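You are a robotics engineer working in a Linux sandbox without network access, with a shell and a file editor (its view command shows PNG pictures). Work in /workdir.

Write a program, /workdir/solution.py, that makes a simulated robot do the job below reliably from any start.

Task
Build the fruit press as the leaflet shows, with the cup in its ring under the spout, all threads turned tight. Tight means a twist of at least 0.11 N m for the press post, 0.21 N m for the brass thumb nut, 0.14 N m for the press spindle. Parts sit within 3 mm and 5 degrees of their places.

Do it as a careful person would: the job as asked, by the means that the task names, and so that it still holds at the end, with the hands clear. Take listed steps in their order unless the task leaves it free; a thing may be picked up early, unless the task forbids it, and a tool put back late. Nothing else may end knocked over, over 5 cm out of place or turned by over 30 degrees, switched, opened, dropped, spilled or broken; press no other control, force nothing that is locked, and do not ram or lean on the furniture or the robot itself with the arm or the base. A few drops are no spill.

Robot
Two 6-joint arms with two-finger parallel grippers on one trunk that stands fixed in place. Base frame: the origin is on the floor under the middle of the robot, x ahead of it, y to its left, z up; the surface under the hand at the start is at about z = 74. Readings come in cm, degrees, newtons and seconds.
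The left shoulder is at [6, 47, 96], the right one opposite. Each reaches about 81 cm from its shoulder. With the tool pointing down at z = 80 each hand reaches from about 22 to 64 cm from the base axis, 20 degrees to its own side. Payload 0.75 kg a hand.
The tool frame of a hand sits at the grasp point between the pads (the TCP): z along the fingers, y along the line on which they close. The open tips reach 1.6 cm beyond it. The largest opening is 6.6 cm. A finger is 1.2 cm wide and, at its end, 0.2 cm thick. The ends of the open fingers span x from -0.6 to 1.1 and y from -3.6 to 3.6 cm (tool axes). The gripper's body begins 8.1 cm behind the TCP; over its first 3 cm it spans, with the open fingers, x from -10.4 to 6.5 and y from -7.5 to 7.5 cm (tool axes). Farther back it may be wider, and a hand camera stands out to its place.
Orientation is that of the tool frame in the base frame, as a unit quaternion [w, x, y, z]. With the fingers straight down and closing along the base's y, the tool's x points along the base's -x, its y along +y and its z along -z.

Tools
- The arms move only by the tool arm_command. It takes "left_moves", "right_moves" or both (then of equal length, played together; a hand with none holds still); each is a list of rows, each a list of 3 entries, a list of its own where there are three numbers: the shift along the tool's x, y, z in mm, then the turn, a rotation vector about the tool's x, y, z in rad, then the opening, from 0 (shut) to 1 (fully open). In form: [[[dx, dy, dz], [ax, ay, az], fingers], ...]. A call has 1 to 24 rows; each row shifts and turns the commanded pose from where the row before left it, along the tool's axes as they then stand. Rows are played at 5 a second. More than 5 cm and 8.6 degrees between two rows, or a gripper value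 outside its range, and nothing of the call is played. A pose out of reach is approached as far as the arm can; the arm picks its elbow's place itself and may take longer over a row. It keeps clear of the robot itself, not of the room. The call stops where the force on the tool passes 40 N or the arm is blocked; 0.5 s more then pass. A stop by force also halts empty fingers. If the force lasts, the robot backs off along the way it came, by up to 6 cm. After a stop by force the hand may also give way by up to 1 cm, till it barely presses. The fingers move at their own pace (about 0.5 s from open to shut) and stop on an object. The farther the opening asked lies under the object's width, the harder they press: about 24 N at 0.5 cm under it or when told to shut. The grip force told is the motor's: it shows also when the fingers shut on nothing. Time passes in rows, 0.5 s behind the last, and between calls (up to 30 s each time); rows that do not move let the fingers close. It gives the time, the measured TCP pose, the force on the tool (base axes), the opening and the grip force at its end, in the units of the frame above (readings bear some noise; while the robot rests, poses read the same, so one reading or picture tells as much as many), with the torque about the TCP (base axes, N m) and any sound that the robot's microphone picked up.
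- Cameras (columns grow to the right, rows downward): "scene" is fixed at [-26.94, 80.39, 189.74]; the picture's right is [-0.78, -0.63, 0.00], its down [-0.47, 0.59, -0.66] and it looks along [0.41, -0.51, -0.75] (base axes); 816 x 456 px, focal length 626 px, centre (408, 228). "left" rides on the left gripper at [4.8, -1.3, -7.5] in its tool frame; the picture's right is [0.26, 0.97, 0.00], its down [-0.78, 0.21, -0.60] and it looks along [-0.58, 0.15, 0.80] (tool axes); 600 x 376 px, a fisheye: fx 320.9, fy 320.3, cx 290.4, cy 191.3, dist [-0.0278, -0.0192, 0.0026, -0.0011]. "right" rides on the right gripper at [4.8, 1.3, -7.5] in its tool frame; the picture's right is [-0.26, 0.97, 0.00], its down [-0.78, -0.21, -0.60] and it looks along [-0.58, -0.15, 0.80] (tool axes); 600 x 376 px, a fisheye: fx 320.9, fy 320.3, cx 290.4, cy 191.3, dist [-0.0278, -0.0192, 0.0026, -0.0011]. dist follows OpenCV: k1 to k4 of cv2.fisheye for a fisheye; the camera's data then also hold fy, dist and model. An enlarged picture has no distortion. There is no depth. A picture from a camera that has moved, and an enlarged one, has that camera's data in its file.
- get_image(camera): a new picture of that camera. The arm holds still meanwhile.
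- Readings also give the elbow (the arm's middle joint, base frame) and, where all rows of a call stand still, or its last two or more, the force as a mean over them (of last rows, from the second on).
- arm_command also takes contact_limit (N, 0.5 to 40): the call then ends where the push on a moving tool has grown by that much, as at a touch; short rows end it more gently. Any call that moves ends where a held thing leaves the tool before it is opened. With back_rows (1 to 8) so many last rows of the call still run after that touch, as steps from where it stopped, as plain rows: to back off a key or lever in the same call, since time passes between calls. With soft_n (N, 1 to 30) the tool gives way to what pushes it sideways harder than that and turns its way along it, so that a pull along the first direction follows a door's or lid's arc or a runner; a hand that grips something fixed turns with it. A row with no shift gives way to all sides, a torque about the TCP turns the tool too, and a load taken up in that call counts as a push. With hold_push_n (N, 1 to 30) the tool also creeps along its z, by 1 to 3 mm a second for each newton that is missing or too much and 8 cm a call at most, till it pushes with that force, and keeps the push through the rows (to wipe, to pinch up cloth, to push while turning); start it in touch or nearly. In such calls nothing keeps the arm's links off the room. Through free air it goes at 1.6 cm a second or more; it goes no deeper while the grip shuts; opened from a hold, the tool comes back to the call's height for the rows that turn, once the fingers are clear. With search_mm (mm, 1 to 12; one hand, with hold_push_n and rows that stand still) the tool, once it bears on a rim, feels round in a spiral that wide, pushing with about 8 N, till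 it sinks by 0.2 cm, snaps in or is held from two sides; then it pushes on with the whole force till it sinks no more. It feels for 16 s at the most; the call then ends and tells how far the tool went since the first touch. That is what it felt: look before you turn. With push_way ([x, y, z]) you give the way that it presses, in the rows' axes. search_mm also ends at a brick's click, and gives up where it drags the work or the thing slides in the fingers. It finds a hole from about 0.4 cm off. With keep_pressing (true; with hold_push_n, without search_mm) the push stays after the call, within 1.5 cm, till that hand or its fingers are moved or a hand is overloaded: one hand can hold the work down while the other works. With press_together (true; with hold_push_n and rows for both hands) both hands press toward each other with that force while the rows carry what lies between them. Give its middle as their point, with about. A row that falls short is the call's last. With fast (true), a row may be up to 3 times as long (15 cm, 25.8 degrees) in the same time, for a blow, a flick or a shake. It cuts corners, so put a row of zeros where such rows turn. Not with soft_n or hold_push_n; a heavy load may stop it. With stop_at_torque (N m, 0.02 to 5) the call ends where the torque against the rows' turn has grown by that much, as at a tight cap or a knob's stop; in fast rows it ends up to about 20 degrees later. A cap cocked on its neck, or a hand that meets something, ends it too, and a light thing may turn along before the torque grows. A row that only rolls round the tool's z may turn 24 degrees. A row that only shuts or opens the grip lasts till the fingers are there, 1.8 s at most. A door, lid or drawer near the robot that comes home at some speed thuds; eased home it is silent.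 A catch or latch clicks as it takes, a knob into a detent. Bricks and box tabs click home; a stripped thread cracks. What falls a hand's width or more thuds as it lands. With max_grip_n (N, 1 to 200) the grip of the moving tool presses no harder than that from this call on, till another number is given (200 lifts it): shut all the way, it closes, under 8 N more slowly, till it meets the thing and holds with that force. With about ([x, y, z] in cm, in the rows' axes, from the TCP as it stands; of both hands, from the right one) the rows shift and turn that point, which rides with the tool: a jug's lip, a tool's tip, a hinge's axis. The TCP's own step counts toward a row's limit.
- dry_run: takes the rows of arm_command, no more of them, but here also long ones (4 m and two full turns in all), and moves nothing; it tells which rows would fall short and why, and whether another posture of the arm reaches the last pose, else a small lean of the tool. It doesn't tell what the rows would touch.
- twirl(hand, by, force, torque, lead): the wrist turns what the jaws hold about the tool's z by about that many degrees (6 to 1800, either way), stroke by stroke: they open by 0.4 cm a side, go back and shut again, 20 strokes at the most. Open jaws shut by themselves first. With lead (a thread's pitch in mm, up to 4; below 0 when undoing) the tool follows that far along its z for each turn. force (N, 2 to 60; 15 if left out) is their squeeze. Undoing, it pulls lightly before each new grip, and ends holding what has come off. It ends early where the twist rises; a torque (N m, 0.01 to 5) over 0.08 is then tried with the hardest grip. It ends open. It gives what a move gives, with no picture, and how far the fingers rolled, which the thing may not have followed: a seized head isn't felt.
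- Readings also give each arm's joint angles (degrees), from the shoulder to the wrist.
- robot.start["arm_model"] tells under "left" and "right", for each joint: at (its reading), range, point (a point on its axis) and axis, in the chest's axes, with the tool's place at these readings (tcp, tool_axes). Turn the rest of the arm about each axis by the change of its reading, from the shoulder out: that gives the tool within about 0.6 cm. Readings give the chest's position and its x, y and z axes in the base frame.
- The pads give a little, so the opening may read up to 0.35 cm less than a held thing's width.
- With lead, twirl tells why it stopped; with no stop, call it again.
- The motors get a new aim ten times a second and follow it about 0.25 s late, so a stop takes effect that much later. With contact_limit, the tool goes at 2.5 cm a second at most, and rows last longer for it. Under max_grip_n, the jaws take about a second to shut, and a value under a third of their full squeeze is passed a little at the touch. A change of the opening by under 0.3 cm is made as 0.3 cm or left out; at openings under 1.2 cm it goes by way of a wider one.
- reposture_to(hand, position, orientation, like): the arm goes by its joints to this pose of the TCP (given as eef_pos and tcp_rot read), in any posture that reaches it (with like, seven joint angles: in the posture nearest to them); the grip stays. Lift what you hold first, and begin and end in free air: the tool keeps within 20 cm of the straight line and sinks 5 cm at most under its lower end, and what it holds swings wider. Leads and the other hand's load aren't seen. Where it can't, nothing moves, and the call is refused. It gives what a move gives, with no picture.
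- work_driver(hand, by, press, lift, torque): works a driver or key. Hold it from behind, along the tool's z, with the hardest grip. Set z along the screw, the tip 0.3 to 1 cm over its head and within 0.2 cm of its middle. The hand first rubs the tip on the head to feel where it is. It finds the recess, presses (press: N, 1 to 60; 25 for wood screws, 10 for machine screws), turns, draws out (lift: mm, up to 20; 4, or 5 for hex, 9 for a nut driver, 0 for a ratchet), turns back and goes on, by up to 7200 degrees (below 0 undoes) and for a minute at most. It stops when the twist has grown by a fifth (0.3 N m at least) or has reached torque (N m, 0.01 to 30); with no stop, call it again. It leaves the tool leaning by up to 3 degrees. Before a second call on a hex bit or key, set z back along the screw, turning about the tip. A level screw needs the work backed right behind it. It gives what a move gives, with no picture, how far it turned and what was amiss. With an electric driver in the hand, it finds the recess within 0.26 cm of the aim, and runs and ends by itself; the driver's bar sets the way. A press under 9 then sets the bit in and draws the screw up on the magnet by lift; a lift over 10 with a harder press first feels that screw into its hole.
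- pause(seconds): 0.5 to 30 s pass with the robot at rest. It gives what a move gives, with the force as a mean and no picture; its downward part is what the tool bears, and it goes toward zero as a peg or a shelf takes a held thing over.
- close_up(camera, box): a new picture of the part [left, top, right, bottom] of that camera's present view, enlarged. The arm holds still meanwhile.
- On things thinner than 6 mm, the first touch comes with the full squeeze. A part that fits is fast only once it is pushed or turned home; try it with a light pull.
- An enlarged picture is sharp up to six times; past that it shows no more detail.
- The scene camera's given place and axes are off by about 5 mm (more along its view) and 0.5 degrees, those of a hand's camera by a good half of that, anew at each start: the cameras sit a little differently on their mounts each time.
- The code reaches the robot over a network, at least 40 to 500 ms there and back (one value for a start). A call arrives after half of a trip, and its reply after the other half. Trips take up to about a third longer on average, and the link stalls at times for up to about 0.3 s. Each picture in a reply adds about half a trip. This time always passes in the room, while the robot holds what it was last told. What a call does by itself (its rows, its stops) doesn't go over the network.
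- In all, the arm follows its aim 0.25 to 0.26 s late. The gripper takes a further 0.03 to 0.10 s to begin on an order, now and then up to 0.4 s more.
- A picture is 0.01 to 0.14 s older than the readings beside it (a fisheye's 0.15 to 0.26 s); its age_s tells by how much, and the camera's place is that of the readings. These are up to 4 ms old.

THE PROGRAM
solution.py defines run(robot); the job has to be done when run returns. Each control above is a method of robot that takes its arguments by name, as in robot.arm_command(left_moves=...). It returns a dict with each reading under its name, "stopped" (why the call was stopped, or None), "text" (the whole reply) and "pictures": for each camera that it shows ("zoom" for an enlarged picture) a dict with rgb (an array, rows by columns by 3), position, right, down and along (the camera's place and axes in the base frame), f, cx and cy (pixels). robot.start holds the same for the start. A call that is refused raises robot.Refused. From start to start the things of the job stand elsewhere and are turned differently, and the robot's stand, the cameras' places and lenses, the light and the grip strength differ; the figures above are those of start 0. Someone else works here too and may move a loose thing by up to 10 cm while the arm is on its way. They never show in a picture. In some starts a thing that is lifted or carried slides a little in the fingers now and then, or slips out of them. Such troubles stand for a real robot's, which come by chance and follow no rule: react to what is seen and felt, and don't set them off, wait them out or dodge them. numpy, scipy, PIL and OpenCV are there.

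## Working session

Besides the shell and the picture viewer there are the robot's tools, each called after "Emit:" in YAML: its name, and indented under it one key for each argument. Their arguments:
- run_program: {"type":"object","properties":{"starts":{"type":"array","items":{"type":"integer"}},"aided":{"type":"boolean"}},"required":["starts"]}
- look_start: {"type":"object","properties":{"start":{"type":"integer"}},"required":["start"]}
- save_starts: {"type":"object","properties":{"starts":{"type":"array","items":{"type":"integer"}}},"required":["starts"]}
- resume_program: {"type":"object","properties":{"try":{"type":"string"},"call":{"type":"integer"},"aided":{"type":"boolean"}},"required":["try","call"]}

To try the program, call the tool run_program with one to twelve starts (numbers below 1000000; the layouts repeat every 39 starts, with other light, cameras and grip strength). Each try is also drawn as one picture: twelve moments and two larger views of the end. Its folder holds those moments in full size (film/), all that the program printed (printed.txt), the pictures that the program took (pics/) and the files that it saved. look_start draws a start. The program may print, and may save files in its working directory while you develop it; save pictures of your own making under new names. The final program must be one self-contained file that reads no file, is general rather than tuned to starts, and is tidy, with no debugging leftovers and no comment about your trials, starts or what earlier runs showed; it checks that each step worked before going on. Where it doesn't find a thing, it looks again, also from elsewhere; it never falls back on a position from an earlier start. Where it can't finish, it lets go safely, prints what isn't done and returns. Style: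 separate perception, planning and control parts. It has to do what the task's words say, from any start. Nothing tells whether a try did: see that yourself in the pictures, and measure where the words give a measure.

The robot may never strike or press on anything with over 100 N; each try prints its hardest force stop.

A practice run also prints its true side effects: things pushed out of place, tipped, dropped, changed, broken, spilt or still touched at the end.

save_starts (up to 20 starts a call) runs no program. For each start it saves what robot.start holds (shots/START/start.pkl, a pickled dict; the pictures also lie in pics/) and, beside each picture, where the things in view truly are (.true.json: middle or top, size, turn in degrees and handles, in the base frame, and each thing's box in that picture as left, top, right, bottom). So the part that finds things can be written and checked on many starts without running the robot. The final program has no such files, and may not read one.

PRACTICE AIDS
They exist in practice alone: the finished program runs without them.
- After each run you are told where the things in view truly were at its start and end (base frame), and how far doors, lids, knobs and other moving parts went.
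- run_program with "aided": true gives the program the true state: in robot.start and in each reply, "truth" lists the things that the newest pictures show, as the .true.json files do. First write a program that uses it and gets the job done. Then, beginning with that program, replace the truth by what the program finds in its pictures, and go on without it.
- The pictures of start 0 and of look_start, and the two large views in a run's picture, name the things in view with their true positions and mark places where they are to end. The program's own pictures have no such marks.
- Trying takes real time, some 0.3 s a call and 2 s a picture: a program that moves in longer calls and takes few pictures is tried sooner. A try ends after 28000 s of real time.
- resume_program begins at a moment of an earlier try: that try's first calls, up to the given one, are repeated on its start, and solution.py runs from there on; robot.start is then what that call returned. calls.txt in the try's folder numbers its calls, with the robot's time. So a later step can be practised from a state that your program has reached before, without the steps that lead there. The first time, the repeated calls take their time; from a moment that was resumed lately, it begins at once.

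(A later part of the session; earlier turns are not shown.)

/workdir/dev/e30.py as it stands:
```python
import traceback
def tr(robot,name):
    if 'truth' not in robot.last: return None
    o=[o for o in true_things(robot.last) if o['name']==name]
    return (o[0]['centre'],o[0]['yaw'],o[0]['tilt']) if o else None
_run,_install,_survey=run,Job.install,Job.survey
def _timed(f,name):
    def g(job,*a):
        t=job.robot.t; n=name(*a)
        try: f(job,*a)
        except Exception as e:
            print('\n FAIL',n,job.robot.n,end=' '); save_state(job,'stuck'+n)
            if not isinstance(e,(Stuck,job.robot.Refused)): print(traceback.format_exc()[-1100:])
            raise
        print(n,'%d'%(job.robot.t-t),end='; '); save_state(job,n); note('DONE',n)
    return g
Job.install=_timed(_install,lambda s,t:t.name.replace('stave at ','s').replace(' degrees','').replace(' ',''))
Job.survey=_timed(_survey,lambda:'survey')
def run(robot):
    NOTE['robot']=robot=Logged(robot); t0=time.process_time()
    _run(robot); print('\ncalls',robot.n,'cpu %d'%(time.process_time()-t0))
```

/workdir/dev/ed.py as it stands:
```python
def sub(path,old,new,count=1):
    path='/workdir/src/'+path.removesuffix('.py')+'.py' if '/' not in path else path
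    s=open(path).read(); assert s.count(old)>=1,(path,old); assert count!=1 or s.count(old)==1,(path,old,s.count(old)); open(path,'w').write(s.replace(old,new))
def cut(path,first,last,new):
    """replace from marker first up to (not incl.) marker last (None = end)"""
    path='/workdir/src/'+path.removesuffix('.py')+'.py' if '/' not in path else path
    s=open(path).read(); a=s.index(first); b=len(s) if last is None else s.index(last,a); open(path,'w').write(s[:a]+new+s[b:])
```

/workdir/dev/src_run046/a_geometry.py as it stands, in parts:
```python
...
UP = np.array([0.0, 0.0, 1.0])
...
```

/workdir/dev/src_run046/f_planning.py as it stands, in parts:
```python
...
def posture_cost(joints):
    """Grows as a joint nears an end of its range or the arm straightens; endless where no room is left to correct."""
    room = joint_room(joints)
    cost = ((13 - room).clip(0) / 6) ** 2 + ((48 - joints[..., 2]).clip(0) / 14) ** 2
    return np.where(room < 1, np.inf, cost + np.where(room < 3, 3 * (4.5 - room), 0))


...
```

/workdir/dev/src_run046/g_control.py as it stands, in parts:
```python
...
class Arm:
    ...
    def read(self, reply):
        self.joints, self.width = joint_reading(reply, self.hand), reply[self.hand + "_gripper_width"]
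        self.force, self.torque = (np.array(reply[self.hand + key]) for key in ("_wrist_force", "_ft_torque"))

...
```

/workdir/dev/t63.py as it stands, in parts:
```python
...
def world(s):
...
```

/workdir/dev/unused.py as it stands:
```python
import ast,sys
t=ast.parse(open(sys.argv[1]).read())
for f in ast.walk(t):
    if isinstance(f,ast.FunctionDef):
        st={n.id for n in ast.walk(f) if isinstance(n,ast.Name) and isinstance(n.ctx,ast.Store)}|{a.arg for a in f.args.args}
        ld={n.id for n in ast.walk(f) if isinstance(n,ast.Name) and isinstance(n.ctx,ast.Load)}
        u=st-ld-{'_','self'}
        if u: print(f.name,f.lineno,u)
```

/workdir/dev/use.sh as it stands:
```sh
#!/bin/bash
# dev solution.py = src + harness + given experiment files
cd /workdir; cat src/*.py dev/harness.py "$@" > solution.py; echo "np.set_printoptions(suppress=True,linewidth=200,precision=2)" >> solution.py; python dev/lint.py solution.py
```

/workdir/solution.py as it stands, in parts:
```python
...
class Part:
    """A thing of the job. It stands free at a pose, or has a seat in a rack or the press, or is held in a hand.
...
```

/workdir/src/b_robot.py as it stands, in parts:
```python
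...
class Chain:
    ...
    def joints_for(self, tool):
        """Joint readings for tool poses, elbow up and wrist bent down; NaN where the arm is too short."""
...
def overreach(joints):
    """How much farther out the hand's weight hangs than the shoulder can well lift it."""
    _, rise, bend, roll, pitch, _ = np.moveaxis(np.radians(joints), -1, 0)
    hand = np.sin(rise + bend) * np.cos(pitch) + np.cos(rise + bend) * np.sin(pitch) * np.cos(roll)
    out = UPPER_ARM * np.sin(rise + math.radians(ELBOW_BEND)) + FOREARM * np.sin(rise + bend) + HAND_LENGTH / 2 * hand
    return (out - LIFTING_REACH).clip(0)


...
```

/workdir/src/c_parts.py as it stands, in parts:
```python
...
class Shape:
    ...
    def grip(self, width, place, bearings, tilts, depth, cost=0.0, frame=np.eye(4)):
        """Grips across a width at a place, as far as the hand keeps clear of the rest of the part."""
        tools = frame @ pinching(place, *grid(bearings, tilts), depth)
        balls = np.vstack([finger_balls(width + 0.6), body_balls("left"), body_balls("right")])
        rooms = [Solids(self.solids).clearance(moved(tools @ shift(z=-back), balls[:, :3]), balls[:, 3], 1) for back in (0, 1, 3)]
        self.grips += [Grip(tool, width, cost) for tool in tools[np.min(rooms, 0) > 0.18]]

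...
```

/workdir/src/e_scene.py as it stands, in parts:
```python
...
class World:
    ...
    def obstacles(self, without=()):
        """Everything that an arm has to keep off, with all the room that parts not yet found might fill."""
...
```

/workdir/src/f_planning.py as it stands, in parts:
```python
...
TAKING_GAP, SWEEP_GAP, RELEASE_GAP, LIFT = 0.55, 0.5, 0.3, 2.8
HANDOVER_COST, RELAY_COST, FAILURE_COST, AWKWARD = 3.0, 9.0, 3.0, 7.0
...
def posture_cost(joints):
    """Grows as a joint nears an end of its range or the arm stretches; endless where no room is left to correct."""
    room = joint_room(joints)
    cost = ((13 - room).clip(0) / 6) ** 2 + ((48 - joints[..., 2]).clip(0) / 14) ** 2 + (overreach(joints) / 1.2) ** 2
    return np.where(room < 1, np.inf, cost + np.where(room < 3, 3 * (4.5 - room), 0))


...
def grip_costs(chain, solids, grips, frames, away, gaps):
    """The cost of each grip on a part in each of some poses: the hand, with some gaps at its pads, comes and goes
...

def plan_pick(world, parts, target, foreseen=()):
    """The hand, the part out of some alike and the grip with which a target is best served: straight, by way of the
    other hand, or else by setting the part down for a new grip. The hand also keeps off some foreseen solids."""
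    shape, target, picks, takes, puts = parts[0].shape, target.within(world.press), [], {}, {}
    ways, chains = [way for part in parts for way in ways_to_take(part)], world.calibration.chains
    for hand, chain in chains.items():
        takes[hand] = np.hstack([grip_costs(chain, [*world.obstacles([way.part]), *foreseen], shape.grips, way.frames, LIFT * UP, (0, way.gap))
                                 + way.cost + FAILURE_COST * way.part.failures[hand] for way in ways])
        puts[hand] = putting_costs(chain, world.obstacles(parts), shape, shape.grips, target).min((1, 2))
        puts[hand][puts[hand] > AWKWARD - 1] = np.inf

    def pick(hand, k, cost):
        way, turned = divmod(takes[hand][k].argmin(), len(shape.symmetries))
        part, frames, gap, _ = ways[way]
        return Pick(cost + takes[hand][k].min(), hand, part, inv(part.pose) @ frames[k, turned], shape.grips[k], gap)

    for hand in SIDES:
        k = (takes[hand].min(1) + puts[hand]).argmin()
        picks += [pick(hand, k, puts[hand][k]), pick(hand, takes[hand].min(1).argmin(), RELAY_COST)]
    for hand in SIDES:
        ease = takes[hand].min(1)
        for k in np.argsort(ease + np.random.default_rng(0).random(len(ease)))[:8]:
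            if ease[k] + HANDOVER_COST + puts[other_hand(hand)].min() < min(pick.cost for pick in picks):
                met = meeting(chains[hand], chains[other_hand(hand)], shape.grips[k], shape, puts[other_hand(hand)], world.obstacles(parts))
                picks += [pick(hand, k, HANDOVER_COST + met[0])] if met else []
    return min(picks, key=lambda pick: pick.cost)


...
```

```bash
cd /workdir; export OMP_NUM_THREADS=1 OPENBLAS_NUM_THREADS=1; cat > /tmp/e.py <<'EOF'
exec(open('/workdir/dev/ed.py').read())
sub('f_planning','or the arm stretches; endless','or the arm straightens; endless')
sub('f_planning',' + (overreach(joints) / 1.2) ** 2\n','\n')
cut('f_planning','''        takes[hand] = np.hstack([grip_costs(''','''        puts[hand] = putting_costs''','''        takes[hand] = np.hstack([taking_costs(chain, [*world.obstacles([way.part]), *foreseen], way) for way in ways])
''')
sub('f_planning','''def plan_pick(world''','''def taking_costs(chain, solids, way):
    """The cost of each grip for each way round, with the strain of lifting far out and this hand's earlier failures."""
    grips = way.part.shape.grips
    postures = chain.joints_for(way.frames @ np.array([grip.tool for grip in grips])[:, None])
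    extra = way.cost + np.nan_to_num(overreach(postures) / 1.2) ** 2 + FAILURE_COST * way.part.failures[chain.hand]
    return extra + grip_costs(chain, solids, grips, way.frames, LIFT * UP, (0, way.gap))


def plan_pick(world''')
EOF
python /tmp/e.py; (python dev/t63.py 11 14 17 22 24 31 38 30 19 33 > /tmp/after.txt 2>&1 &);  python dev/t63.py 0 5 8 9 16 21 26 28 > /tmp/after2.txt 2>&1; sleep 60; cat /tmp/after.txt /tmp/after2.txt; grep -n "\[12[2-8][0-9]\]" runs/046_start245/notes.txt | grep -v "anchor\|measure" | cut -c1-170 | head -60
```

```text
11 [56.  5.] 16s/4 s-18:l4 s-54:l3>H=1 left post:r4>H=2 yoke:r5>H=3 left nut:r9>R[-18.  -4.]l0=0 spindle:r4 crank:l45
14 [56.  5.] 18s/8 s-18:l4 s-54:l3>H=1 left post:r4>H=2 yoke:r5>H=3 left nut:r9>R[-18.  -4.]l0=0 spindle:r5>H=1 crank:l45
17 [56. 10.] 17s/9 hoop:r3>H=1 right post:span80 left nut:r9>R[-18. -12.]l0=0 right nut:span85 spindle:r5>H=2 crank:l35
22 [56. -5.] 13s/4 s18:l5>H=3 s-18:l4>H=1 s-54:l3>H=1 s-90:l3>H=1 s162:l4>H=1 s126:l4>H=1 s90:l5>H=4 crank:r45
24 [56. 11.] 16s/8 hoop:r3>H=1 right post:span75 yoke:r5>H=3 left nut:r9>R[-18. -12.]l0=0 right nut:span80 spindle:r5>H=1 crank:l35 cup:l4
31 [56.  8.] 15s/8 hoop:r4>H=0 yoke:r5>H=3 left nut:r9>R[-18.  -8.]l0=0 spindle:r5>H=3 crank:l40
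38 [56. 15.] 14s/8 hoop:r3>H=0 yoke:l4 spindle:r5>H=1 crank:l30 cup:l7
30 [51. 16.] 12s/4 hoop:r3>H=0 yoke:r5>H=3 left nut:l5 spindle:NOGRIP crank:l15
19 [51. -5.] 15s/6 s-18:l3>H=0 s-54:l3>H=0 s-90:l3>H=0 crank:r30
33 [51. 15.] 14s/6 hoop:r3>H=0 yoke:l4 crank:l15
0 [41. 10.] 20s/13 spindle:r5>H=0 crank:l5
5 [51.  0.] 14s/6 s-18:l3>H=1 s-54:l3>H=0 s-90:l3>H=0 crank:r45
8 [51.  5.] 12s/7 yoke:r4 spindle:r5 crank:l35
9 [52.  0.] 13s/5 s-18:l3>H=1 s-54:l3>H=0 s-90:l3>H=0 crank:r45
16 [50. 10.] 12s/4 yoke:r5>H=3 left nut:r9>R[-18.  -8.]l0=0 crank:l25
21 [51.  5.] 10s/4 crank:l30
26 [51.  9.] 11s/4 yoke:l5 left nut:l4 crank:l25
28 [51. -0.] 13s/5 s-18:l3>H=1 s-54:l3>H=0 s-90:l3>H=0 crank:r45
861:[1220] push angle=158 lag=1.45 up=-0.02 F=4.13 radius=3.27
862:[1221] push angle=167 lag=2.22 up=-0.03 F=6.67 radius=3.19
863:[1222] push angle=178 lag=1.30 up=0.00 F=4.45 radius=3.27
864:[1223] push angle=188 lag=1.14 up=-0.03 F=5.46 radius=3.32
865:[1224] push angle=198 lag=1.05 up=-0.03 F=4.62 radius=3.28
866:[1225] push angle=208 lag=1.05 up=-0.02 F=3.83 radius=3.33
867:[1226] push angle=218 lag=1.88 up=-0.04 F=4.09 radius=3.31
868:[1227] push angle=226 lag=3.50 up=-0.07 F=3.81 radius=3.39
869:[1228] push angle=230 lag=4.68 up=-0.05 F=3.43 radius=3.46
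870:[1230] side view merit=2.34 stay=False sight=[-20.56  -8.18   9.68] across=0.89
875:[1233] placed spindle off=[ 0.02 -0.    0.    0.25 -0.04 -0.73] at=[ 0.07 -0.03 16.98] yaw=165.55
876:[1238] push angle=10 lag=-0.12 up=0.08 F=6.49 radius=3.29
877:[1239] push angle=19 lag=0.32 up=0.08 F=5.39 radius=3.30
878:[1240] push angle=28 lag=1.03 up=0.11 F=5.30 radius=3.32
879:[1241] push angle=38 lag=1.90 up=0.12 F=4.03 radius=3.51
880:[1242] push angle=44 lag=5.06 up=0.27 F=5.11 radius=3.73
881:[1243] push angle=51 lag=8.70 up=0.21 F=3.15 radius=3.98
882:[1244] push angle=55 lag=14.75 up=0.27 F=5.73 radius=4.09
883:[1247] lean force=3.00 F=1.49 need=12.35 went=0.15 slide=[-0.07  0.18 -0.18] read=[-2.5 -0.9  2.4] radius=3.94
884:[1248] lean force=5.00 F=3.33 need=12.35 went=0.26 slide=[-0.1  0.3 -0.4] read=[-6.  -1.9  4. ] radius=3.94
885:[1249] lean force=7.00 F=3.26 need=12.35 went=0.31 slide=[-0.1   0.35 -0.46] read=[-6.1 -1.8  4.3] radius=3.94
886:[1250] lean force=9.00 F=4.38 need=12.35 went=0.50 slide=[-0.03  0.52 -0.51] read=[-8.7 -2.3  7. ] radius=3.85
887:[1251] lean force=11.00 F=5.92 need=12.35 went=0.84 slide=[ 0.12  0.84 -0.7 ] read=[-10.6  -3.4   8.4] radius=3.67
888:[1252] lean force=13.00 F=6.73 need=12.35 went=1.26 slide=[ 0.36  1.21 -0.82] read=[-11.9  -3.9   9. ] radius=3.45
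889:[1253] lean force=15.00 F=9.14 need=12.35 went=1.24 slide=[ 0.32  1.2  -0.88] read=[-11.1  -6.6   8.2] radius=3.49
890:[1254] lean force=17.00 F=10.07 need=12.35 went=1.25 slide=[ 0.33  1.21 -0.89] read=[-12.5  -7.2  10.2] radius=3.48
891:[1255] lean force=19.00 F=0.99 need=12.35 went=1.11 slide=[ 0.28  1.07 -0.93] read=[-0.1 -1.   0.4] radius=3.52
892:[1259] side view merit=3.37 stay=False sight=[ -9.02 -19.67  10.72] across=0.88
897:[1262] placed spindle off=[-0.02  0.02 -0.05  0.19 -0.06 -2.52] at=[ 0.09 -0.06 16.91] yaw=147.32
898:[1265] push angle=9 lag=0.61 up=0.18 F=6.47 radius=3.38
899:[1266] push angle=19 lag=0.02 up=0.12 F=6.89 radius=3.27
900:[1267] push angle=29 lag=0.05 up=0.15 F=5.01 radius=3.30
901:[1268] push angle=39 lag=0.15 up=0.14 F=5.51 radius=3.27
902:[1269] push angle=50 lag=-0.59 up=0.06 F=4.22 radius=3.20
903:[1270] push angle=58 lag=1.40 up=0.07 F=2.44 radius=3.32
904:[1271] push angle=66 lag=3.90 up=0.04 F=2.31 radius=3.44
905:[1272] push angle=69 lag=10.16 up=0.11 F=2.48 radius=3.63
906:[1273] push angle=72 lag=17.07 up=0.02 F=3.20 radius=3.80
907:[1276] lean force=3.00 F=2.39 need=9.28 went=0.05 slide=[-0.07  0.1  -0.14] read=[-2.7 -1.1  3.2] radius=3.66
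908:[1277] lean force=5.00 F=7.24 need=9.28 went=0.13 slide=[-0.07  0.2  -0.29] read=[-5.6 -5.   5. ] radius=3.68
909:[1278] lean force=7.00 F=7.54 need=9.28 went=0.16 slide=[-0.14  0.28 -0.4 ] read=[-6.  -5.1  3.5] radius=3.76
910:[1279] lean force=9.00 F=8.00 need=9.28 went=0.17 slide=[-0.14  0.29 -0.41] read=[-8.1 -4.3  6.1] radius=3.76
911:[1280] lean force=11.00 F=11.10 need=9.28 went=0.20 slide=[-0.12  0.31 -0.41] read=[-9.  -7.4  6.9] radius=3.75
912:[1283] side view merit=14.54 stay=True sight=[ -8.91 -19.45  10.74] across=0.88
917:[1285] placed spindle off=[-0.01  0.01  0.    0.06  0.02  3.14] at=[ 0.09 -0.07 16.91] yaw=147.50
918:[1285] DONE spindle 
919:[1285] pick cup left cost=0.44 gap=0.55 width=5.45 at=[0.  0.  2.5] tilt=35.13
920:[1288] locate cup support=0.54 colour=1 seen=132 err=[-0.01  0.1  -0.19  0.06 -0.38  0.  ]
```

```bash
cd /workdir
dev/use.sh dev/e30.py; python dev/unused.py solution.py | head
```

```text
persistent_id 2820 {'s'}
reducer_override 2828 {'s'}
persistent_load 2838 {'s'}
```

Emit:
run_program:
  starts: [273,274,276,279,281,284,290,292,295,297,298,309]

```text
start 273: the program ran to its end; ended at 2272 s after 1135 calls; force stops 0; side effects: none; picture: runs/048_start273/film.png
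truly, at the start (base frame, cm): oak stave middle [44.0, 48.4, 79.7], turned -76.0 degrees; oak stave middle [45.1, 44.3, 79.7], turned -76.0 degrees; oak stave middle [46.1, 40.3, 79.7], turned -76.0 degrees; oak stave middle [47.2, 36.2, 79.7], turned -76.0 degrees; oak stave middle [48.2, 32.1, 79.7], turned -76.0 degrees; oak stave middle [49.5, 49.8, 79.7], turned -76.0 degrees; oak stave middle [50.5, 45.7, 79.7], turned -76.0 degrees; oak stave middle [51.5, 41.7, 79.7], turned -76.0 degrees; oak stave middle [52.6, 37.6, 79.7], turned -76.0 degrees; oak stave middle [53.6, 33.5, 79.7], turned -76.0 degrees; basket hoop middle [51.3, -21.3, 74.8], turned 102.0 degrees; pressing ram middle [30.8, 37.5, 79.6], turned -67.0 degrees; press yoke middle [25.4, -22.2, 75.0], turned -88.0 degrees; enamel juice cup middle [33.9, 51.6, 75.7], turned -143.0 degrees; press post middle [33.6, -12.8, 83.7], turned -89.0 degrees; brass thumb nut middle [33.7, -17.7, 77.5], turned -89.0 degrees
truly, at the end (base frame, cm): oak stave middle [37.5, 5.2, 84.6], turned -126.0 degrees; oak stave middle [44.5, 5.2, 84.6], turned 126.0 degrees; oak stave middle [46.7, 8.2, 84.6], turned 162.0 degrees; oak stave middle [46.6, 11.9, 84.6], turned 18.0 degrees; oak stave middle [44.5, 14.7, 84.6], turned 54.0 degrees; oak stave middle [41.0, 15.9, 84.6], turned 90.0 degrees; oak stave middle [37.5, 14.7, 84.6], turned 126.0 degrees; oak stave middle [35.4, 11.8, 84.6], turned 162.0 degrees; oak stave middle [35.3, 8.2, 84.6], turned 18.0 degrees; oak stave middle [41.0, 4.1, 84.6], turned 90.0 degrees; basket hoop middle [41.1, 10.0, 88.9], turned 180.0 degrees; pressing ram middle [40.9, 10.0, 85.3], turned -68.0 degrees; press yoke middle [41.0, 10.0, 93.2], turned -90.0 degrees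; enamel juice cup middle [28.9, 9.9, 76.9], turned -14.0 degrees; press post middle [41.0, 20.8, 87.9], turned 135.0 degrees; brass thumb nut middle [41.0, 20.8, 94.6], turned -29.0 degrees
survey 140; s54 61; s18 30; s-18 48; s-54 42; s-90 36; s-126 33; s-162 41; s162 33; s126 36; s90 68; hoop 49; ram 44; leftpost 258; rightpost 249; yoke 52; leftnut 305; rightnut 310; spindle 322; cup 49; 
calls 1135 cpu 121

start 274: the program ran to its end; ended at 2381 s after 1177 calls; force stops 0; side effects: none; picture: runs/048_start274/film.png
truly, at the start (base frame, cm): oak stave middle [52.5, 43.4, 79.7], turned -88.0 degrees; oak stave middle [52.7, 39.2, 79.7], turned -88.0 degrees; oak stave middle [52.9, 35.0, 79.7], turned -88.0 degrees; oak stave middle [53.1, 30.8, 79.7], turned -88.0 degrees; oak stave middle [53.3, 26.6, 79.7], turned -88.0 degrees; oak stave middle [58.1, 43.6, 79.7], turned -88.0 degrees; oak stave middle [58.3, 39.4, 79.7], turned -88.0 degrees; oak stave middle [58.5, 35.2, 79.7], turned -88.0 degrees; oak stave middle [58.7, 31.0, 79.7], turned -88.0 degrees; oak stave middle [58.9, 26.8, 79.7], turned -88.0 degrees; basket hoop middle [49.6, -24.5, 74.8], turned 5.0 degrees; pressing ram middle [38.6, 28.9, 79.6], turned -51.0 degrees; press yoke middle [28.9, -33.1, 75.0], turned -87.0 degrees; enamel juice cup middle [41.5, 41.6, 75.7], turned 64.0 degrees; press post middle [37.3, -14.6, 83.7], turned -91.0 degrees; brass thumb nut middle [37.2, -19.5, 77.5], turned -91.0 degrees
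truly, at the end (base frame, cm): oak stave middle [40.4, 3.2, 84.6], turned -162.0 degrees; oak stave middle [42.5, 0.2, 84.6], turned -126.0 degrees; oak stave middle [49.5, 0.2, 84.6], turned 126.0 degrees; oak stave middle [51.6, 6.8, 84.6], turned -162.0 degrees; oak stave middle [49.5, 9.8, 84.6], turned 54.0 degrees; oak stave middle [46.1, 10.9, 84.6], turned 90.0 degrees; oak stave middle [42.5, 9.8, 84.6], turned 126.0 degrees; oak stave middle [40.4, 6.9, 84.6], turned 162.0 degrees; oak stave middle [46.0, -0.9, 84.6], turned -90.0 degrees; basket hoop middle [46.0, 5.0, 88.9], turned 0.0 degrees; pressing ram middle [46.1, 4.8, 85.3], turned -1.0 degrees; press yoke middle [46.0, 5.1, 93.2], turned 90.0 degrees; enamel juice cup middle [33.7, 5.0, 76.9], turned -90.0 degrees; press post middle [46.0, 15.8, 87.9], turned -169.0 degrees; brass thumb nut middle [46.0, 15.8, 94.6], turned 9.0 degrees; press post middle [46.0, -5.8, 87.9], turned -105.0 degrees
survey 142; s54 64; s18 29; s-18 36; s-54 38; s-90 35; s-126 33; s-162 35; s162 28; s126 39; s90 41; hoop 32; ram 50; leftpost 310; rightpost 270;  STOP 606 held thing left tool; ; 
 FAIL yoke 606 Again: the yoke has left the fingers.

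 FAIL yoke 625 Again: the yoke has to be found again: the fingers missed it.
yoke 89; leftnut 340; 
 FAIL rightnut 826 Again: the nut 2 has to be found again: it is no longer where it was.
rightnut 347; spindle 261; cup 38; 
calls 1177 cpu 118

start 276: the program ran to its end; ended at 2356 s after 1165 calls; force stops 0; side effects: none; picture: runs/048_start276/film.png
truly, at the start (base frame, cm): oak stave middle [40.7, 37.4, 79.7], turned -96.0 degrees; oak stave middle [40.3, 33.2, 79.7], turned -96.0 degrees; oak stave middle [39.8, 29.1, 79.7], turned -96.0 degrees; oak stave middle [39.4, 24.9, 79.7], turned -96.0 degrees; oak stave middle [38.9, 20.7, 79.7], turned -96.0 degrees; oak stave middle [46.3, 36.8, 79.7], turned -96.0 degrees; oak stave middle [45.8, 32.6, 79.7], turned -96.0 degrees; oak stave middle [45.4, 28.5, 79.7], turned -96.0 degrees; oak stave middle [45.0, 24.3, 79.7], turned -96.0 degrees; oak stave middle [44.5, 20.1, 79.7], turned -96.0 degrees; basket hoop middle [52.4, -24.1, 74.8], turned -161.0 degrees; pressing ram middle [28.3, 24.1, 79.6], turned -74.0 degrees; press yoke middle [24.7, -28.8, 75.0], turned 91.0 degrees; enamel juice cup middle [63.2, 15.0, 75.7], turned 57.0 degrees; press post middle [31.0, -19.7, 83.7], turned -88.0 degrees; brass thumb nut middle [31.2, -24.6, 77.5], turned -88.0 degrees
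truly, at the end (base frame, cm): oak stave middle [35.6, -1.8, 84.6], turned -162.0 degrees; oak stave middle [41.0, -5.9, 84.6], turned -90.0 degrees; oak stave middle [46.6, -1.8, 84.6], turned 162.0 degrees; oak stave middle [44.5, -4.8, 84.6], turned 126.0 degrees; oak stave middle [44.5, 4.7, 84.6], turned -126.0 degrees; oak stave middle [41.0, 5.9, 84.6], turned 89.0 degrees; oak stave middle [37.5, 4.7, 84.6], turned 126.0 degrees; oak stave middle [35.4, 1.8, 84.6], turned -18.0 degrees; oak stave middle [37.6, -4.8, 84.6], turned -126.0 degrees; oak stave middle [46.6, 1.8, 84.6], turned 18.0 degrees; basket hoop middle [41.0, 0.0, 88.9], turned 0.0 degrees; pressing ram middle [41.1, -0.1, 85.3], turned 165.0 degrees; press yoke middle [41.0, 0.1, 93.2], turned 90.0 degrees; enamel juice cup middle [28.9, 0.0, 76.9], turned 106.0 degrees; press post middle [41.0, 10.8, 87.9], turned -122.0 degrees; brass thumb nut middle [41.0, -10.8, 94.6], turned -178.0 degrees
survey 129; s54 41; s18 33; s-18 36; s-54 43; s-90 33; s-126 32; s-162 59; s162 26; s126 35; s90 33; 
 FAIL hoop 298 Again: the hoop has to be found again: it is no longer where it was.
hoop 44; ram 53; leftpost 323; rightpost 264; yoke 55;  STOP 666 held thing left tool; ; 
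 FAIL leftnut 666 Again: the nut 2 has left the fingers.
leftnut 369; rightnut 339; spindle 243; cup 67; 
calls 1165 cpu 128

start 279: the program ran to its end; ended at 400 s after 207 calls; force stops 0; side effects: none; picture: runs/048_start279/film.png
truly, at the start (base frame, cm): oak stave middle [45.2, 36.4, 79.7], turned -90.0 degrees; oak stave middle [45.2, 32.2, 79.7], turned -90.0 degrees; oak stave middle [45.2, 28.0, 79.7], turned -90.0 degrees; oak stave middle [45.2, 23.8, 79.7], turned -90.0 degrees; oak stave middle [45.2, 19.6, 79.7], turned -90.0 degrees; oak stave middle [50.8, 36.4, 79.7], turned -90.0 degrees; oak stave middle [50.8, 32.2, 79.7], turned -90.0 degrees; oak stave middle [50.8, 28.0, 79.7], turned -90.0 degrees; oak stave middle [50.8, 23.8, 79.7], turned -90.0 degrees; oak stave middle [50.8, 19.6, 79.7], turned -90.0 degrees; basket hoop middle [58.6, -24.8, 74.8], turned 113.0 degrees; pressing ram middle [34.1, 23.9, 79.6], turned 51.0 degrees; press yoke middle [29.5, -33.8, 75.0], turned -86.0 degrees; enamel juice cup middle [65.9, 34.9, 75.7], turned -21.0 degrees; press post middle [37.8, -19.4, 83.7], turned -78.0 degrees; brass thumb nut middle [38.8, -24.2, 77.5], turned -78.0 degrees
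truly, at the end (base frame, cm): oak stave middle [45.2, 36.4, 79.7], turned -90.0 degrees; oak stave middle [45.2, 32.2, 79.7], turned -90.0 degrees; oak stave middle [45.2, 28.0, 79.7], turned -90.0 degrees; oak stave middle [45.2, 23.8, 79.7], turned -90.0 degrees; oak stave middle [45.2, 19.6, 79.7], turned -90.0 degrees; oak stave middle [50.8, 36.4, 79.7], turned -90.0 degrees; oak stave middle [50.8, 32.2, 79.7], turned -90.0 degrees; oak stave middle [50.8, 28.0, 79.7], turned -90.0 degrees; oak stave middle [50.8, 23.8, 79.7], turned -90.0 degrees; oak stave middle [50.8, 19.6, 79.7], turned -90.0 degrees; basket hoop middle [58.6, -24.8, 74.8], turned 113.0 degrees; pressing ram middle [34.1, 23.9, 79.6], turned 51.0 degrees; press yoke middle [29.5, -33.8, 75.0], turned -86.0 degrees; enamel juice cup middle [65.9, 34.9, 75.7], turned -21.0 degrees; press post middle [37.8, -19.4, 83.7], turned -78.0 degrees; brass thumb nut middle [38.8, -24.2, 77.5], turned -78.0 degrees

 FAIL survey 97 Again: the spindle is not found.

 FAIL survey 152 Again: the spindle is not found.

 FAIL survey 207 Not done, since the spindle is not found: stave at 54 degrees, stave at 18 degrees, stave at -18 degrees, stave at -54 degrees, stave at -90 degrees, stave at -126 degrees, stave at -162 degrees, stave at 162 degrees, stave at 126 degrees, stave at 90 degrees, hoop, ram, left post, right post, yoke, left nut, right nut, spindle, cup.

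calls 207 cpu 81

start 281: the program ran to its end; ended at 2302 s after 1082 calls; force stops 0; side effects: none; picture: runs/048_start281/film.png
truly, at the start (base frame, cm): oak stave middle [60.8, 41.1, 79.7], turned -105.0 degrees; oak stave middle [59.7, 37.1, 79.7], turned -105.0 degrees; oak stave middle [58.6, 33.0, 79.7], turned -105.0 degrees; oak stave middle [57.5, 29.0, 79.7], turned -105.0 degrees; oak stave middle [56.3, 24.9, 79.7], turned -105.0 degrees; oak stave middle [66.2, 39.6, 79.7], turned -105.0 degrees; oak stave middle [65.1, 35.6, 79.7], turned -105.0 degrees; oak stave middle [64.0, 31.5, 79.7], turned -105.0 degrees; oak stave middle [62.9, 27.5, 79.7], turned -105.0 degrees; oak stave middle [61.7, 23.4, 79.7], turned -105.0 degrees; basket hoop middle [61.6, -30.9, 74.8], turned -92.0 degrees; pressing ram middle [41.3, 26.2, 79.6], turned -95.0 degrees; press yoke middle [36.6, -26.1, 75.0], turned -84.0 degrees; enamel juice cup middle [36.3, 41.1, 75.7], turned 119.0 degrees; press post middle [46.0, -13.3, 83.7], turned -91.0 degrees; brass thumb nut middle [45.9, -18.2, 77.5], turned -91.0 degrees
truly, at the end (base frame, cm): oak stave middle [56.6, 6.8, 84.6], turned -162.0 degrees; oak stave middle [56.6, 3.2, 84.6], turned 162.0 degrees; oak stave middle [47.5, 0.2, 84.6], turned -126.0 degrees; oak stave middle [54.4, 0.2, 84.6], turned -54.0 degrees; oak stave middle [54.5, 9.8, 84.6], turned -126.0 degrees; oak stave middle [51.0, -0.9, 84.6], turned -90.0 degrees; oak stave middle [51.0, 10.9, 84.6], turned -90.0 degrees; oak stave middle [47.6, 9.8, 84.6], turned -54.0 degrees; oak stave middle [45.4, 6.8, 84.6], turned 162.0 degrees; oak stave middle [45.5, 3.2, 84.6], turned -162.0 degrees; basket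 hoop middle [50.9, 5.0, 88.9], turned 0.0 degrees; pressing ram middle [51.2, 4.9, 85.3], turned 123.0 degrees; press yoke middle [51.0, 5.1, 93.2], turned 90.0 degrees; enamel juice cup middle [38.8, 5.1, 76.9], turned -102.0 degrees; press post middle [51.0, 15.8, 87.9], turned 179.0 degrees; brass thumb nut middle [51.0, 15.8, 94.6], turned -82.0 degrees
survey 139; s54 54; s18 30; s-18 35; s-54 40; s-90 62; s-126 32; s-162 31; s162 33; s126 29; s90 33; hoop 49; ram 44; leftpost 314; rightpost 271; yoke 54; leftnut 368; rightnut 312; spindle 298; cup 43; 
calls 1082 cpu 106

start 284: the program ran to its end; ended at 2376 s after 1150 calls; force stops 0; side effects: none; picture: runs/048_start284/film.png
truly, at the start (base frame, cm): oak stave middle [55.2, 42.2, 79.7], turned -88.0 degrees; oak stave middle [55.3, 38.0, 79.7], turned -88.0 degrees; oak stave middle [55.4, 33.8, 79.7], turned -88.0 degrees; oak stave middle [55.6, 29.6, 79.7], turned -88.0 degrees; oak stave middle [55.7, 25.4, 79.7], turned -88.0 degrees; oak stave middle [60.7, 42.4, 79.7], turned -88.0 degrees; oak stave middle [60.9, 38.2, 79.7], turned -88.0 degrees; oak stave middle [61.0, 34.0, 79.7], turned -88.0 degrees; oak stave middle [61.1, 29.8, 79.7], turned -88.0 degrees; oak stave middle [61.3, 25.6, 79.7], turned -88.0 degrees; basket hoop middle [68.6, -26.4, 74.8], turned 105.0 degrees; pressing ram middle [43.6, 39.4, 79.6], turned -154.0 degrees; press yoke middle [38.9, -31.8, 75.0], turned -96.0 degrees; enamel juice cup middle [71.3, 30.0, 75.7], turned 21.0 degrees; press post middle [49.7, -13.9, 83.7], turned -96.0 degrees; brass thumb nut middle [49.2, -18.8, 77.5], turned -96.0 degrees
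truly, at the end (base frame, cm): oak stave middle [56.0, 10.9, 84.6], turned -90.0 degrees; oak stave middle [61.6, 6.8, 84.6], turned -162.0 degrees; oak stave middle [52.5, 9.8, 84.6], turned -54.0 degrees; oak stave middle [50.4, 6.8, 84.6], turned 162.0 degrees; oak stave middle [50.4, 3.1, 84.6], turned -162.0 degrees; oak stave middle [52.5, 0.2, 84.6], turned -126.0 degrees; oak stave middle [56.0, -0.9, 84.6], turned -90.0 degrees; basket hoop middle [56.0, 5.0, 88.9], turned -179.0 degrees; pressing ram middle [56.0, 4.9, 85.3], turned 56.0 degrees; press yoke middle [56.1, 4.9, 93.2], turned 90.0 degrees; enamel juice cup middle [43.8, 5.0, 76.9], turned 32.0 degrees; press post middle [56.0, 15.8, 87.9], turned -165.0 degrees; brass thumb nut middle [56.0, 15.8, 94.6], turned -31.0 degrees; press post middle [56.0, -5.8, 87.9], turned -21.0 degrees; brass thumb nut middle [56.0, -5.8, 94.6], turned 124.0 degrees; press spindle middle [56.1, 4.9, 95.5], turned -90.0 degrees
survey 134; s54 57; s18 34; s-18 44; s-54 38; s-90 31; s-126 30; s-162 43; s162 49; s126 38; s90 23; hoop 32; ram 43; leftpost 411; rightpost 273; yoke 84; leftnut 301; rightnut 376; spindle 270; cup 33; 
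calls 1150 cpu 118

start 290: the program ran to its end; ended at 2737 s after 1171 calls; force stops 0; side effects: none; picture: runs/048_start290/film.png
truly, at the start (base frame, cm): oak stave middle [55.9, 46.2, 79.7], turned -63.0 degrees; oak stave middle [57.7, 42.4, 79.7], turned -63.0 degrees; oak stave middle [59.6, 38.7, 79.7], turned -63.0 degrees; oak stave middle [61.5, 34.9, 79.7], turned -63.0 degrees; oak stave middle [63.4, 31.2, 79.7], turned -63.0 degrees; oak stave middle [60.9, 48.7, 79.7], turned -63.0 degrees; oak stave middle [62.7, 45.0, 79.7], turned -63.0 degrees; oak stave middle [64.6, 41.2, 79.7], turned -63.0 degrees; oak stave middle [66.5, 37.5, 79.7], turned -63.0 degrees; oak stave middle [68.4, 33.7, 79.7], turned -63.0 degrees; basket hoop middle [63.9, -17.0, 74.8], turned -173.0 degrees; pressing ram middle [44.9, 37.2, 79.6], turned -170.0 degrees; press yoke middle [38.0, -9.2, 75.0], turned 91.0 degrees; enamel juice cup middle [47.3, 49.2, 75.7], turned -24.0 degrees; press post middle [48.5, -9.5, 83.7], turned -90.0 degrees; brass thumb nut middle [48.5, -14.4, 77.5], turned -90.0 degrees
truly, at the end (base frame, cm): oak stave middle [52.5, 5.2, 84.6], turned -126.0 degrees; oak stave middle [59.4, 5.2, 84.6], turned -54.0 degrees; oak stave middle [61.6, 8.2, 84.6], turned -18.0 degrees; oak stave middle [61.6, 11.8, 84.6], turned -162.0 degrees; oak stave middle [59.5, 14.7, 84.6], turned -126.0 degrees; oak stave middle [52.6, 14.7, 84.6], turned -54.0 degrees; oak stave middle [50.4, 11.8, 84.6], turned 162.0 degrees; oak stave middle [50.4, 8.1, 84.6], turned -162.0 degrees; oak stave middle [56.1, 15.9, 84.6], turned -90.0 degrees; oak stave middle [56.0, 4.1, 84.6], turned -90.0 degrees; basket hoop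 middle [56.0, 9.8, 88.9], turned 0.0 degrees; pressing ram middle [56.0, 10.1, 85.3], turned 130.0 degrees; press yoke middle [56.1, 10.0, 93.2], turned 90.0 degrees; enamel juice cup middle [43.8, 10.0, 76.9], turned -164.0 degrees; press post middle [56.0, 20.8, 87.9], turned -134.0 degrees; brass thumb nut middle [56.0, 20.8, 94.6], turned 101.0 degrees
survey 155; s54 63; s18 32; s-18 54; s-54 43; s-90 45; s-126 37; s-162 51; s162 48; s126 34; s90 59; hoop 78; ram 44; leftpost 284; rightpost 357; yoke 42; leftnut 365; rightnut 492; spindle 370; cup 39; 
calls 1171 cpu 103

start 292: the program ran to its end; ended at 2294 s after 1110 calls; force stops 0; side effects: none; picture: runs/048_start292/film.png
truly, at the start (base frame, cm): oak stave middle [57.6, 30.8, 79.7], turned -89.0 degrees; oak stave middle [57.7, 26.6, 79.7], turned -89.0 degrees; oak stave middle [57.8, 22.4, 79.7], turned -89.0 degrees; oak stave middle [57.9, 18.2, 79.7], turned -89.0 degrees; oak stave middle [58.0, 14.0, 79.7], turned -89.0 degrees; oak stave middle [63.2, 30.9, 79.7], turned -89.0 degrees; oak stave middle [63.3, 26.7, 79.7], turned -89.0 degrees; oak stave middle [63.4, 22.5, 79.7], turned -89.0 degrees; oak stave middle [63.5, 18.3, 79.7], turned -89.0 degrees; oak stave middle [63.6, 14.1, 79.7], turned -89.0 degrees; basket hoop middle [60.6, -27.3, 74.8], turned 92.0 degrees; pressing ram middle [36.5, 21.4, 79.6], turned -88.0 degrees; press yoke middle [34.5, -48.9, 75.0], turned 77.0 degrees; enamel juice cup middle [39.4, 39.0, 75.7], turned -65.0 degrees; press post middle [44.2, -24.5, 83.7], turned -89.0 degrees; brass thumb nut middle [44.2, -29.4, 77.5], turned -89.0 degrees
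truly, at the end (base frame, cm): oak stave middle [51.0, -10.9, 84.6], turned 90.0 degrees; oak stave middle [54.5, -9.8, 84.6], turned 126.0 degrees; oak stave middle [56.6, -6.8, 84.6], turned 162.0 degrees; oak stave middle [56.6, -3.2, 84.6], turned -162.0 degrees; oak stave middle [47.5, -0.3, 84.6], turned -54.0 degrees; oak stave middle [51.0, 0.9, 84.6], turned -90.0 degrees; oak stave middle [45.4, -3.2, 84.6], turned 162.0 degrees; oak stave middle [45.4, -6.9, 84.6], turned -162.0 degrees; oak stave middle [47.5, -9.8, 84.6], turned -126.0 degrees; basket hoop middle [51.0, -4.9, 88.9], turned -180.0 degrees; pressing ram middle [51.0, -5.1, 85.3], turned 133.0 degrees; press yoke middle [51.0, -4.9, 93.2], turned -90.0 degrees; enamel juice cup middle [38.7, -5.1, 76.9], turned -25.0 degrees; press post middle [51.0, 5.8, 87.9], turned -40.0 degrees; brass thumb nut middle [51.0, 5.8, 94.6], turned -10.0 degrees; press post middle [51.0, -15.8, 87.9], turned -70.0 degrees
survey 138; s54 67; s18 28; s-18 84; s-54 78; s-90 77; s-126 48; s-162 35; s162 50; s126 42; s90 29; hoop 44; ram 40; leftpost 258; rightpost 244; yoke 40; leftnut 348; rightnut 261; spindle 250; cup 58; 
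calls 1110 cpu 106

start 295: the program ran to its end; ended at 2371 s after 1147 calls; force stops 0; side effects: none; picture: runs/048_start295/film.png
truly, at the start (base frame, cm): oak stave middle [63.8, 33.8, 79.7], turned -113.0 degrees; oak stave middle [62.2, 29.9, 79.7], turned -113.0 degrees; oak stave middle [60.6, 26.1, 79.7], turned -113.0 degrees; oak stave middle [59.0, 22.2, 79.7], turned -113.0 degrees; oak stave middle [57.4, 18.3, 79.7], turned -113.0 degrees; oak stave middle [69.0, 31.7, 79.7], turned -113.0 degrees; oak stave middle [67.4, 27.8, 79.7], turned -113.0 degrees; oak stave middle [65.8, 23.9, 79.7], turned -113.0 degrees; oak stave middle [64.2, 20.0, 79.7], turned -113.0 degrees; oak stave middle [62.6, 16.2, 79.7], turned -113.0 degrees; basket hoop middle [66.7, -32.7, 74.8], turned 22.0 degrees; pressing ram middle [44.4, 17.0, 79.6], turned -34.0 degrees; press yoke middle [42.6, -38.2, 75.0], turned -90.0 degrees; enamel juice cup middle [47.8, 33.7, 75.7], turned 170.0 degrees; press post middle [49.3, -28.4, 83.7], turned -86.0 degrees; brass thumb nut middle [49.7, -33.3, 77.5], turned -86.0 degrees
truly, at the end (base frame, cm): oak stave middle [52.5, -9.8, 84.6], turned -126.0 degrees; oak stave middle [56.0, -10.9, 84.6], turned -90.0 degrees; oak stave middle [61.6, -6.8, 84.6], turned -18.0 degrees; oak stave middle [61.6, -3.2, 84.6], turned -162.0 degrees; oak stave middle [56.0, 0.9, 84.6], turned -90.0 degrees; oak stave middle [52.5, -0.2, 84.6], turned -54.0 degrees; oak stave middle [50.4, -3.1, 84.6], turned -18.0 degrees; oak stave middle [50.4, -6.8, 84.6], turned -162.0 degrees; basket hoop middle [55.8, -5.0, 88.9], turned 1.0 degrees; pressing ram middle [56.0, -5.0, 85.3], turned -74.0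 degrees; press yoke middle [56.0, -4.9, 93.2], turned 90.0 degrees; enamel juice cup middle [43.7, -5.1, 76.9], turned 80.0 degrees; press post middle [56.0, 5.8, 87.9], turned -106.0 degrees; brass thumb nut middle [56.0, -15.8, 94.6], turned -137.0 degrees; press post middle [56.0, -15.8, 87.9], turned -160.0 degrees; brass thumb nut middle [56.0, 5.8, 94.6], turned -92.0 degrees
survey 145; s54 62; s18 63; s-18 71; s-54 64; s-90 72; s-126 49; s-162 34; s162 62; s126 63; s90 30; hoop 32; ram 48; leftpost 278; rightpost 287; yoke 68; leftnut 318; rightnut 280; spindle 258; cup 43; 
calls 1147 cpu 100

start 297: the program ran to its end; ended at 524 s after 230 calls; force stops 0; side effects: none; picture: runs/048_start297/film.png
truly, at the start (base frame, cm): oak stave middle [54.7, 49.5, 79.7], turned -84.0 degrees; oak stave middle [55.1, 45.3, 79.7], turned -84.0 degrees; oak stave middle [55.5, 41.2, 79.7], turned -84.0 degrees; oak stave middle [55.9, 37.0, 79.7], turned -84.0 degrees; oak stave middle [56.3, 32.8, 79.7], turned -84.0 degrees; oak stave middle [60.2, 50.1, 79.7], turned -84.0 degrees; oak stave middle [60.6, 45.9, 79.7], turned -84.0 degrees; oak stave middle [61.1, 41.7, 79.7], turned -84.0 degrees; oak stave middle [61.5, 37.5, 79.7], turned -84.0 degrees; oak stave middle [61.9, 33.4, 79.7], turned -84.0 degrees; basket hoop middle [61.7, -16.0, 74.8], turned 0.0 degrees; pressing ram middle [44.4, 34.6, 79.6], turned -97.0 degrees; press yoke middle [37.7, -23.3, 75.0], turned -90.0 degrees; enamel juice cup middle [77.0, 33.4, 75.7], turned -178.0 degrees; press post middle [47.6, -10.2, 83.7], turned -88.0 degrees; brass thumb nut middle [47.7, -15.1, 77.5], turned -88.0 degrees
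truly, at the end (base frame, cm): oak stave middle [54.7, 49.5, 79.7], turned -84.0 degrees; oak stave middle [55.1, 45.3, 79.7], turned -84.0 degrees; oak stave middle [55.5, 41.2, 79.7], turned -84.0 degrees; oak stave middle [55.9, 37.0, 79.7], turned -84.0 degrees; oak stave middle [56.3, 32.8, 79.7], turned -84.0 degrees; oak stave middle [60.2, 50.1, 79.7], turned -84.0 degrees; oak stave middle [60.6, 45.9, 79.7], turned -84.0 degrees; oak stave middle [61.1, 41.7, 79.7], turned -84.0 degrees; oak stave middle [61.5, 37.5, 79.7], turned -84.0 degrees; oak stave middle [61.9, 33.4, 79.7], turned -84.0 degrees; basket hoop middle [61.7, -16.0, 74.8], turned 0.0 degrees; pressing ram middle [44.4, 34.6, 79.6], turned -97.0 degrees; press yoke middle [37.7, -23.3, 75.0], turned -90.0 degrees; enamel juice cup middle [77.0, 33.4, 75.7], turned -178.0 degrees; press post middle [47.6, -10.2, 83.7], turned -88.0 degrees; brass thumb nut middle [47.7, -15.1, 77.5], turned -88.0 degrees

 FAIL survey 105 Again: the spindle is not found.

 FAIL survey 167 Again: the spindle is not found.

 FAIL survey 228 Not done, since the spindle is not found: stave at 54 degrees, stave at 18 degrees, stave at -18 degrees, stave at -54 degrees, stave at -90 degrees, stave at -126 degrees, stave at -162 degrees, stave at 162 degrees, stave at 126 degrees, stave at 90 degrees, hoop, ram, left post, right post, yoke, left nut, right nut, spindle, cup.

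calls 230 cpu 100

start 298: the program ran to its end; ended at 2255 s after 1080 calls; force stops 0; side effects: none; picture: runs/048_start298/film.png
truly, at the start (base frame, cm): oak stave middle [60.8, 45.8, 79.7], turned -125.0 degrees; oak stave middle [58.4, 42.3, 79.7], turned -125.0 degrees; oak stave middle [56.0, 38.8, 79.7], turned -125.0 degrees; oak stave middle [53.6, 35.4, 79.7], turned -125.0 degrees; oak stave middle [51.2, 31.9, 79.7], turned -125.0 degrees; oak stave middle [65.4, 42.6, 79.7], turned -125.0 degrees; oak stave middle [63.0, 39.1, 79.7], turned -125.0 degrees; oak stave middle [60.6, 35.7, 79.7], turned -125.0 degrees; oak stave middle [58.2, 32.2, 79.7], turned -125.0 degrees; oak stave middle [55.8, 28.7, 79.7], turned -125.0 degrees; basket hoop middle [58.0, -14.0, 74.8], turned 17.0 degrees; pressing ram middle [32.9, 46.5, 79.6], turned -103.0 degrees; press yoke middle [32.6, -21.9, 75.0], turned -89.0 degrees; enamel juice cup middle [56.6, 55.7, 75.7], turned 153.0 degrees; press post middle [38.8, -9.9, 83.7], turned -89.0 degrees; brass thumb nut middle [38.9, -14.8, 77.5], turned -89.0 degrees
truly, at the end (base frame, cm): oak stave middle [46.0, 4.1, 84.6], turned -90.0 degrees; oak stave middle [49.4, 5.2, 84.6], turned 126.0 degrees; oak stave middle [51.7, 11.8, 84.6], turned -162.0 degrees; oak stave middle [49.5, 14.7, 84.6], turned -126.0 degrees; oak stave middle [46.0, 15.9, 84.6], turned -90.0 degrees; oak stave middle [42.5, 14.8, 84.6], turned 126.0 degrees; oak stave middle [40.4, 11.9, 84.6], turned 162.0 degrees; oak stave middle [40.4, 8.2, 84.6], turned -162.0 degrees; oak stave middle [42.6, 5.2, 84.6], turned -126.0 degrees; basket hoop middle [46.0, 10.0, 88.9], turned -1.0 degrees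; pressing ram middle [46.1, 10.0, 85.3], turned 107.0 degrees; press yoke middle [46.0, 10.0, 93.2], turned -90.0 degrees; enamel juice cup middle [33.8, 10.1, 76.9], turned -27.0 degrees; press post middle [46.0, 20.8, 87.9], turned -51.0 degrees; brass thumb nut middle [46.0, 20.8, 94.6], turned -44.0 degrees; press post middle [46.0, -0.8, 87.9], turned -80.0 degrees
survey 139; s54 59; s18 26; s-18 32; s-54 38; s-90 33; s-126 31; s-162 35; s162 28; s126 35; s90 50; hoop 37; ram 54; leftpost 280; rightpost 287; yoke 99; leftnut 284; rightnut 346; spindle 274; cup 48; 
calls 1080 cpu 107

start 309: the program ran to its end; ended at 2194 s after 1070 calls; force stops 0; side effects: none; picture: runs/048_start309/film.png
truly, at the start (base frame, cm): oak stave middle [35.0, 41.0, 79.7], turned -91.0 degrees; oak stave middle [35.0, 36.8, 79.7], turned -91.0 degrees; oak stave middle [34.9, 32.6, 79.7], turned -91.0 degrees; oak stave middle [34.8, 28.4, 79.7], turned -91.0 degrees; oak stave middle [34.7, 24.2, 79.7], turned -91.0 degrees; oak stave middle [40.6, 40.9, 79.7], turned -91.0 degrees; oak stave middle [40.6, 36.7, 79.7], turned -91.0 degrees; oak stave middle [40.5, 32.5, 79.7], turned -91.0 degrees; oak stave middle [40.4, 28.3, 79.7], turned -91.0 degrees; oak stave middle [40.3, 24.1, 79.7], turned -91.0 degrees; basket hoop middle [51.8, -29.4, 74.8], turned 164.0 degrees; pressing ram middle [62.9, 10.0, 79.6], turned 149.0 degrees; press yoke middle [23.5, -23.2, 75.0], turned -89.0 degrees; enamel juice cup middle [25.0, 37.2, 75.7], turned -167.0 degrees; press post middle [37.1, -13.0, 83.7], turned -95.0 degrees; brass thumb nut middle [36.7, -17.9, 77.5], turned -95.0 degrees
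truly, at the end (base frame, cm): oak stave middle [35.4, 3.2, 84.6], turned -162.0 degrees; oak stave middle [41.0, -0.9, 84.6], turned 90.0 degrees; oak stave middle [44.5, 0.2, 84.6], turned 126.0 degrees; oak stave middle [46.7, 6.8, 84.6], turned 18.0 degrees; oak stave middle [44.4, 9.8, 84.6], turned 54.0 degrees; oak stave middle [41.0, 10.9, 84.6], turned 90.0 degrees; oak stave middle [37.5, 9.8, 84.6], turned 126.0 degrees; oak stave middle [35.4, 6.8, 84.6], turned -18.0 degrees; oak stave middle [37.6, 0.2, 84.6], turned 54.0 degrees; oak stave middle [46.6, 3.1, 84.6], turned -18.0 degrees; basket hoop middle [41.0, 5.0, 88.9], turned 0.0 degrees; pressing ram middle [41.2, 5.0, 85.3], turned -161.0 degrees; press yoke middle [41.1, 5.1, 93.2], turned -90.0 degrees; enamel juice cup middle [28.8, 4.9, 76.9], turned -38.0 degrees; press post middle [41.0, 15.8, 87.9], turned 135.0 degrees; brass thumb nut middle [41.0, 15.8, 94.6], turned -15.0 degrees
survey 143; s54 73; s18 41; s-18 33; s-54 49; s-90 39; s-126 33; s-162 35; s162 32; s126 37; s90 38; hoop 40; ram 39; leftpost 290; rightpost 249; yoke 38; leftnut 296; rightnut 337; spindle 275; cup 43; 
calls 1070 cpu 98
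```

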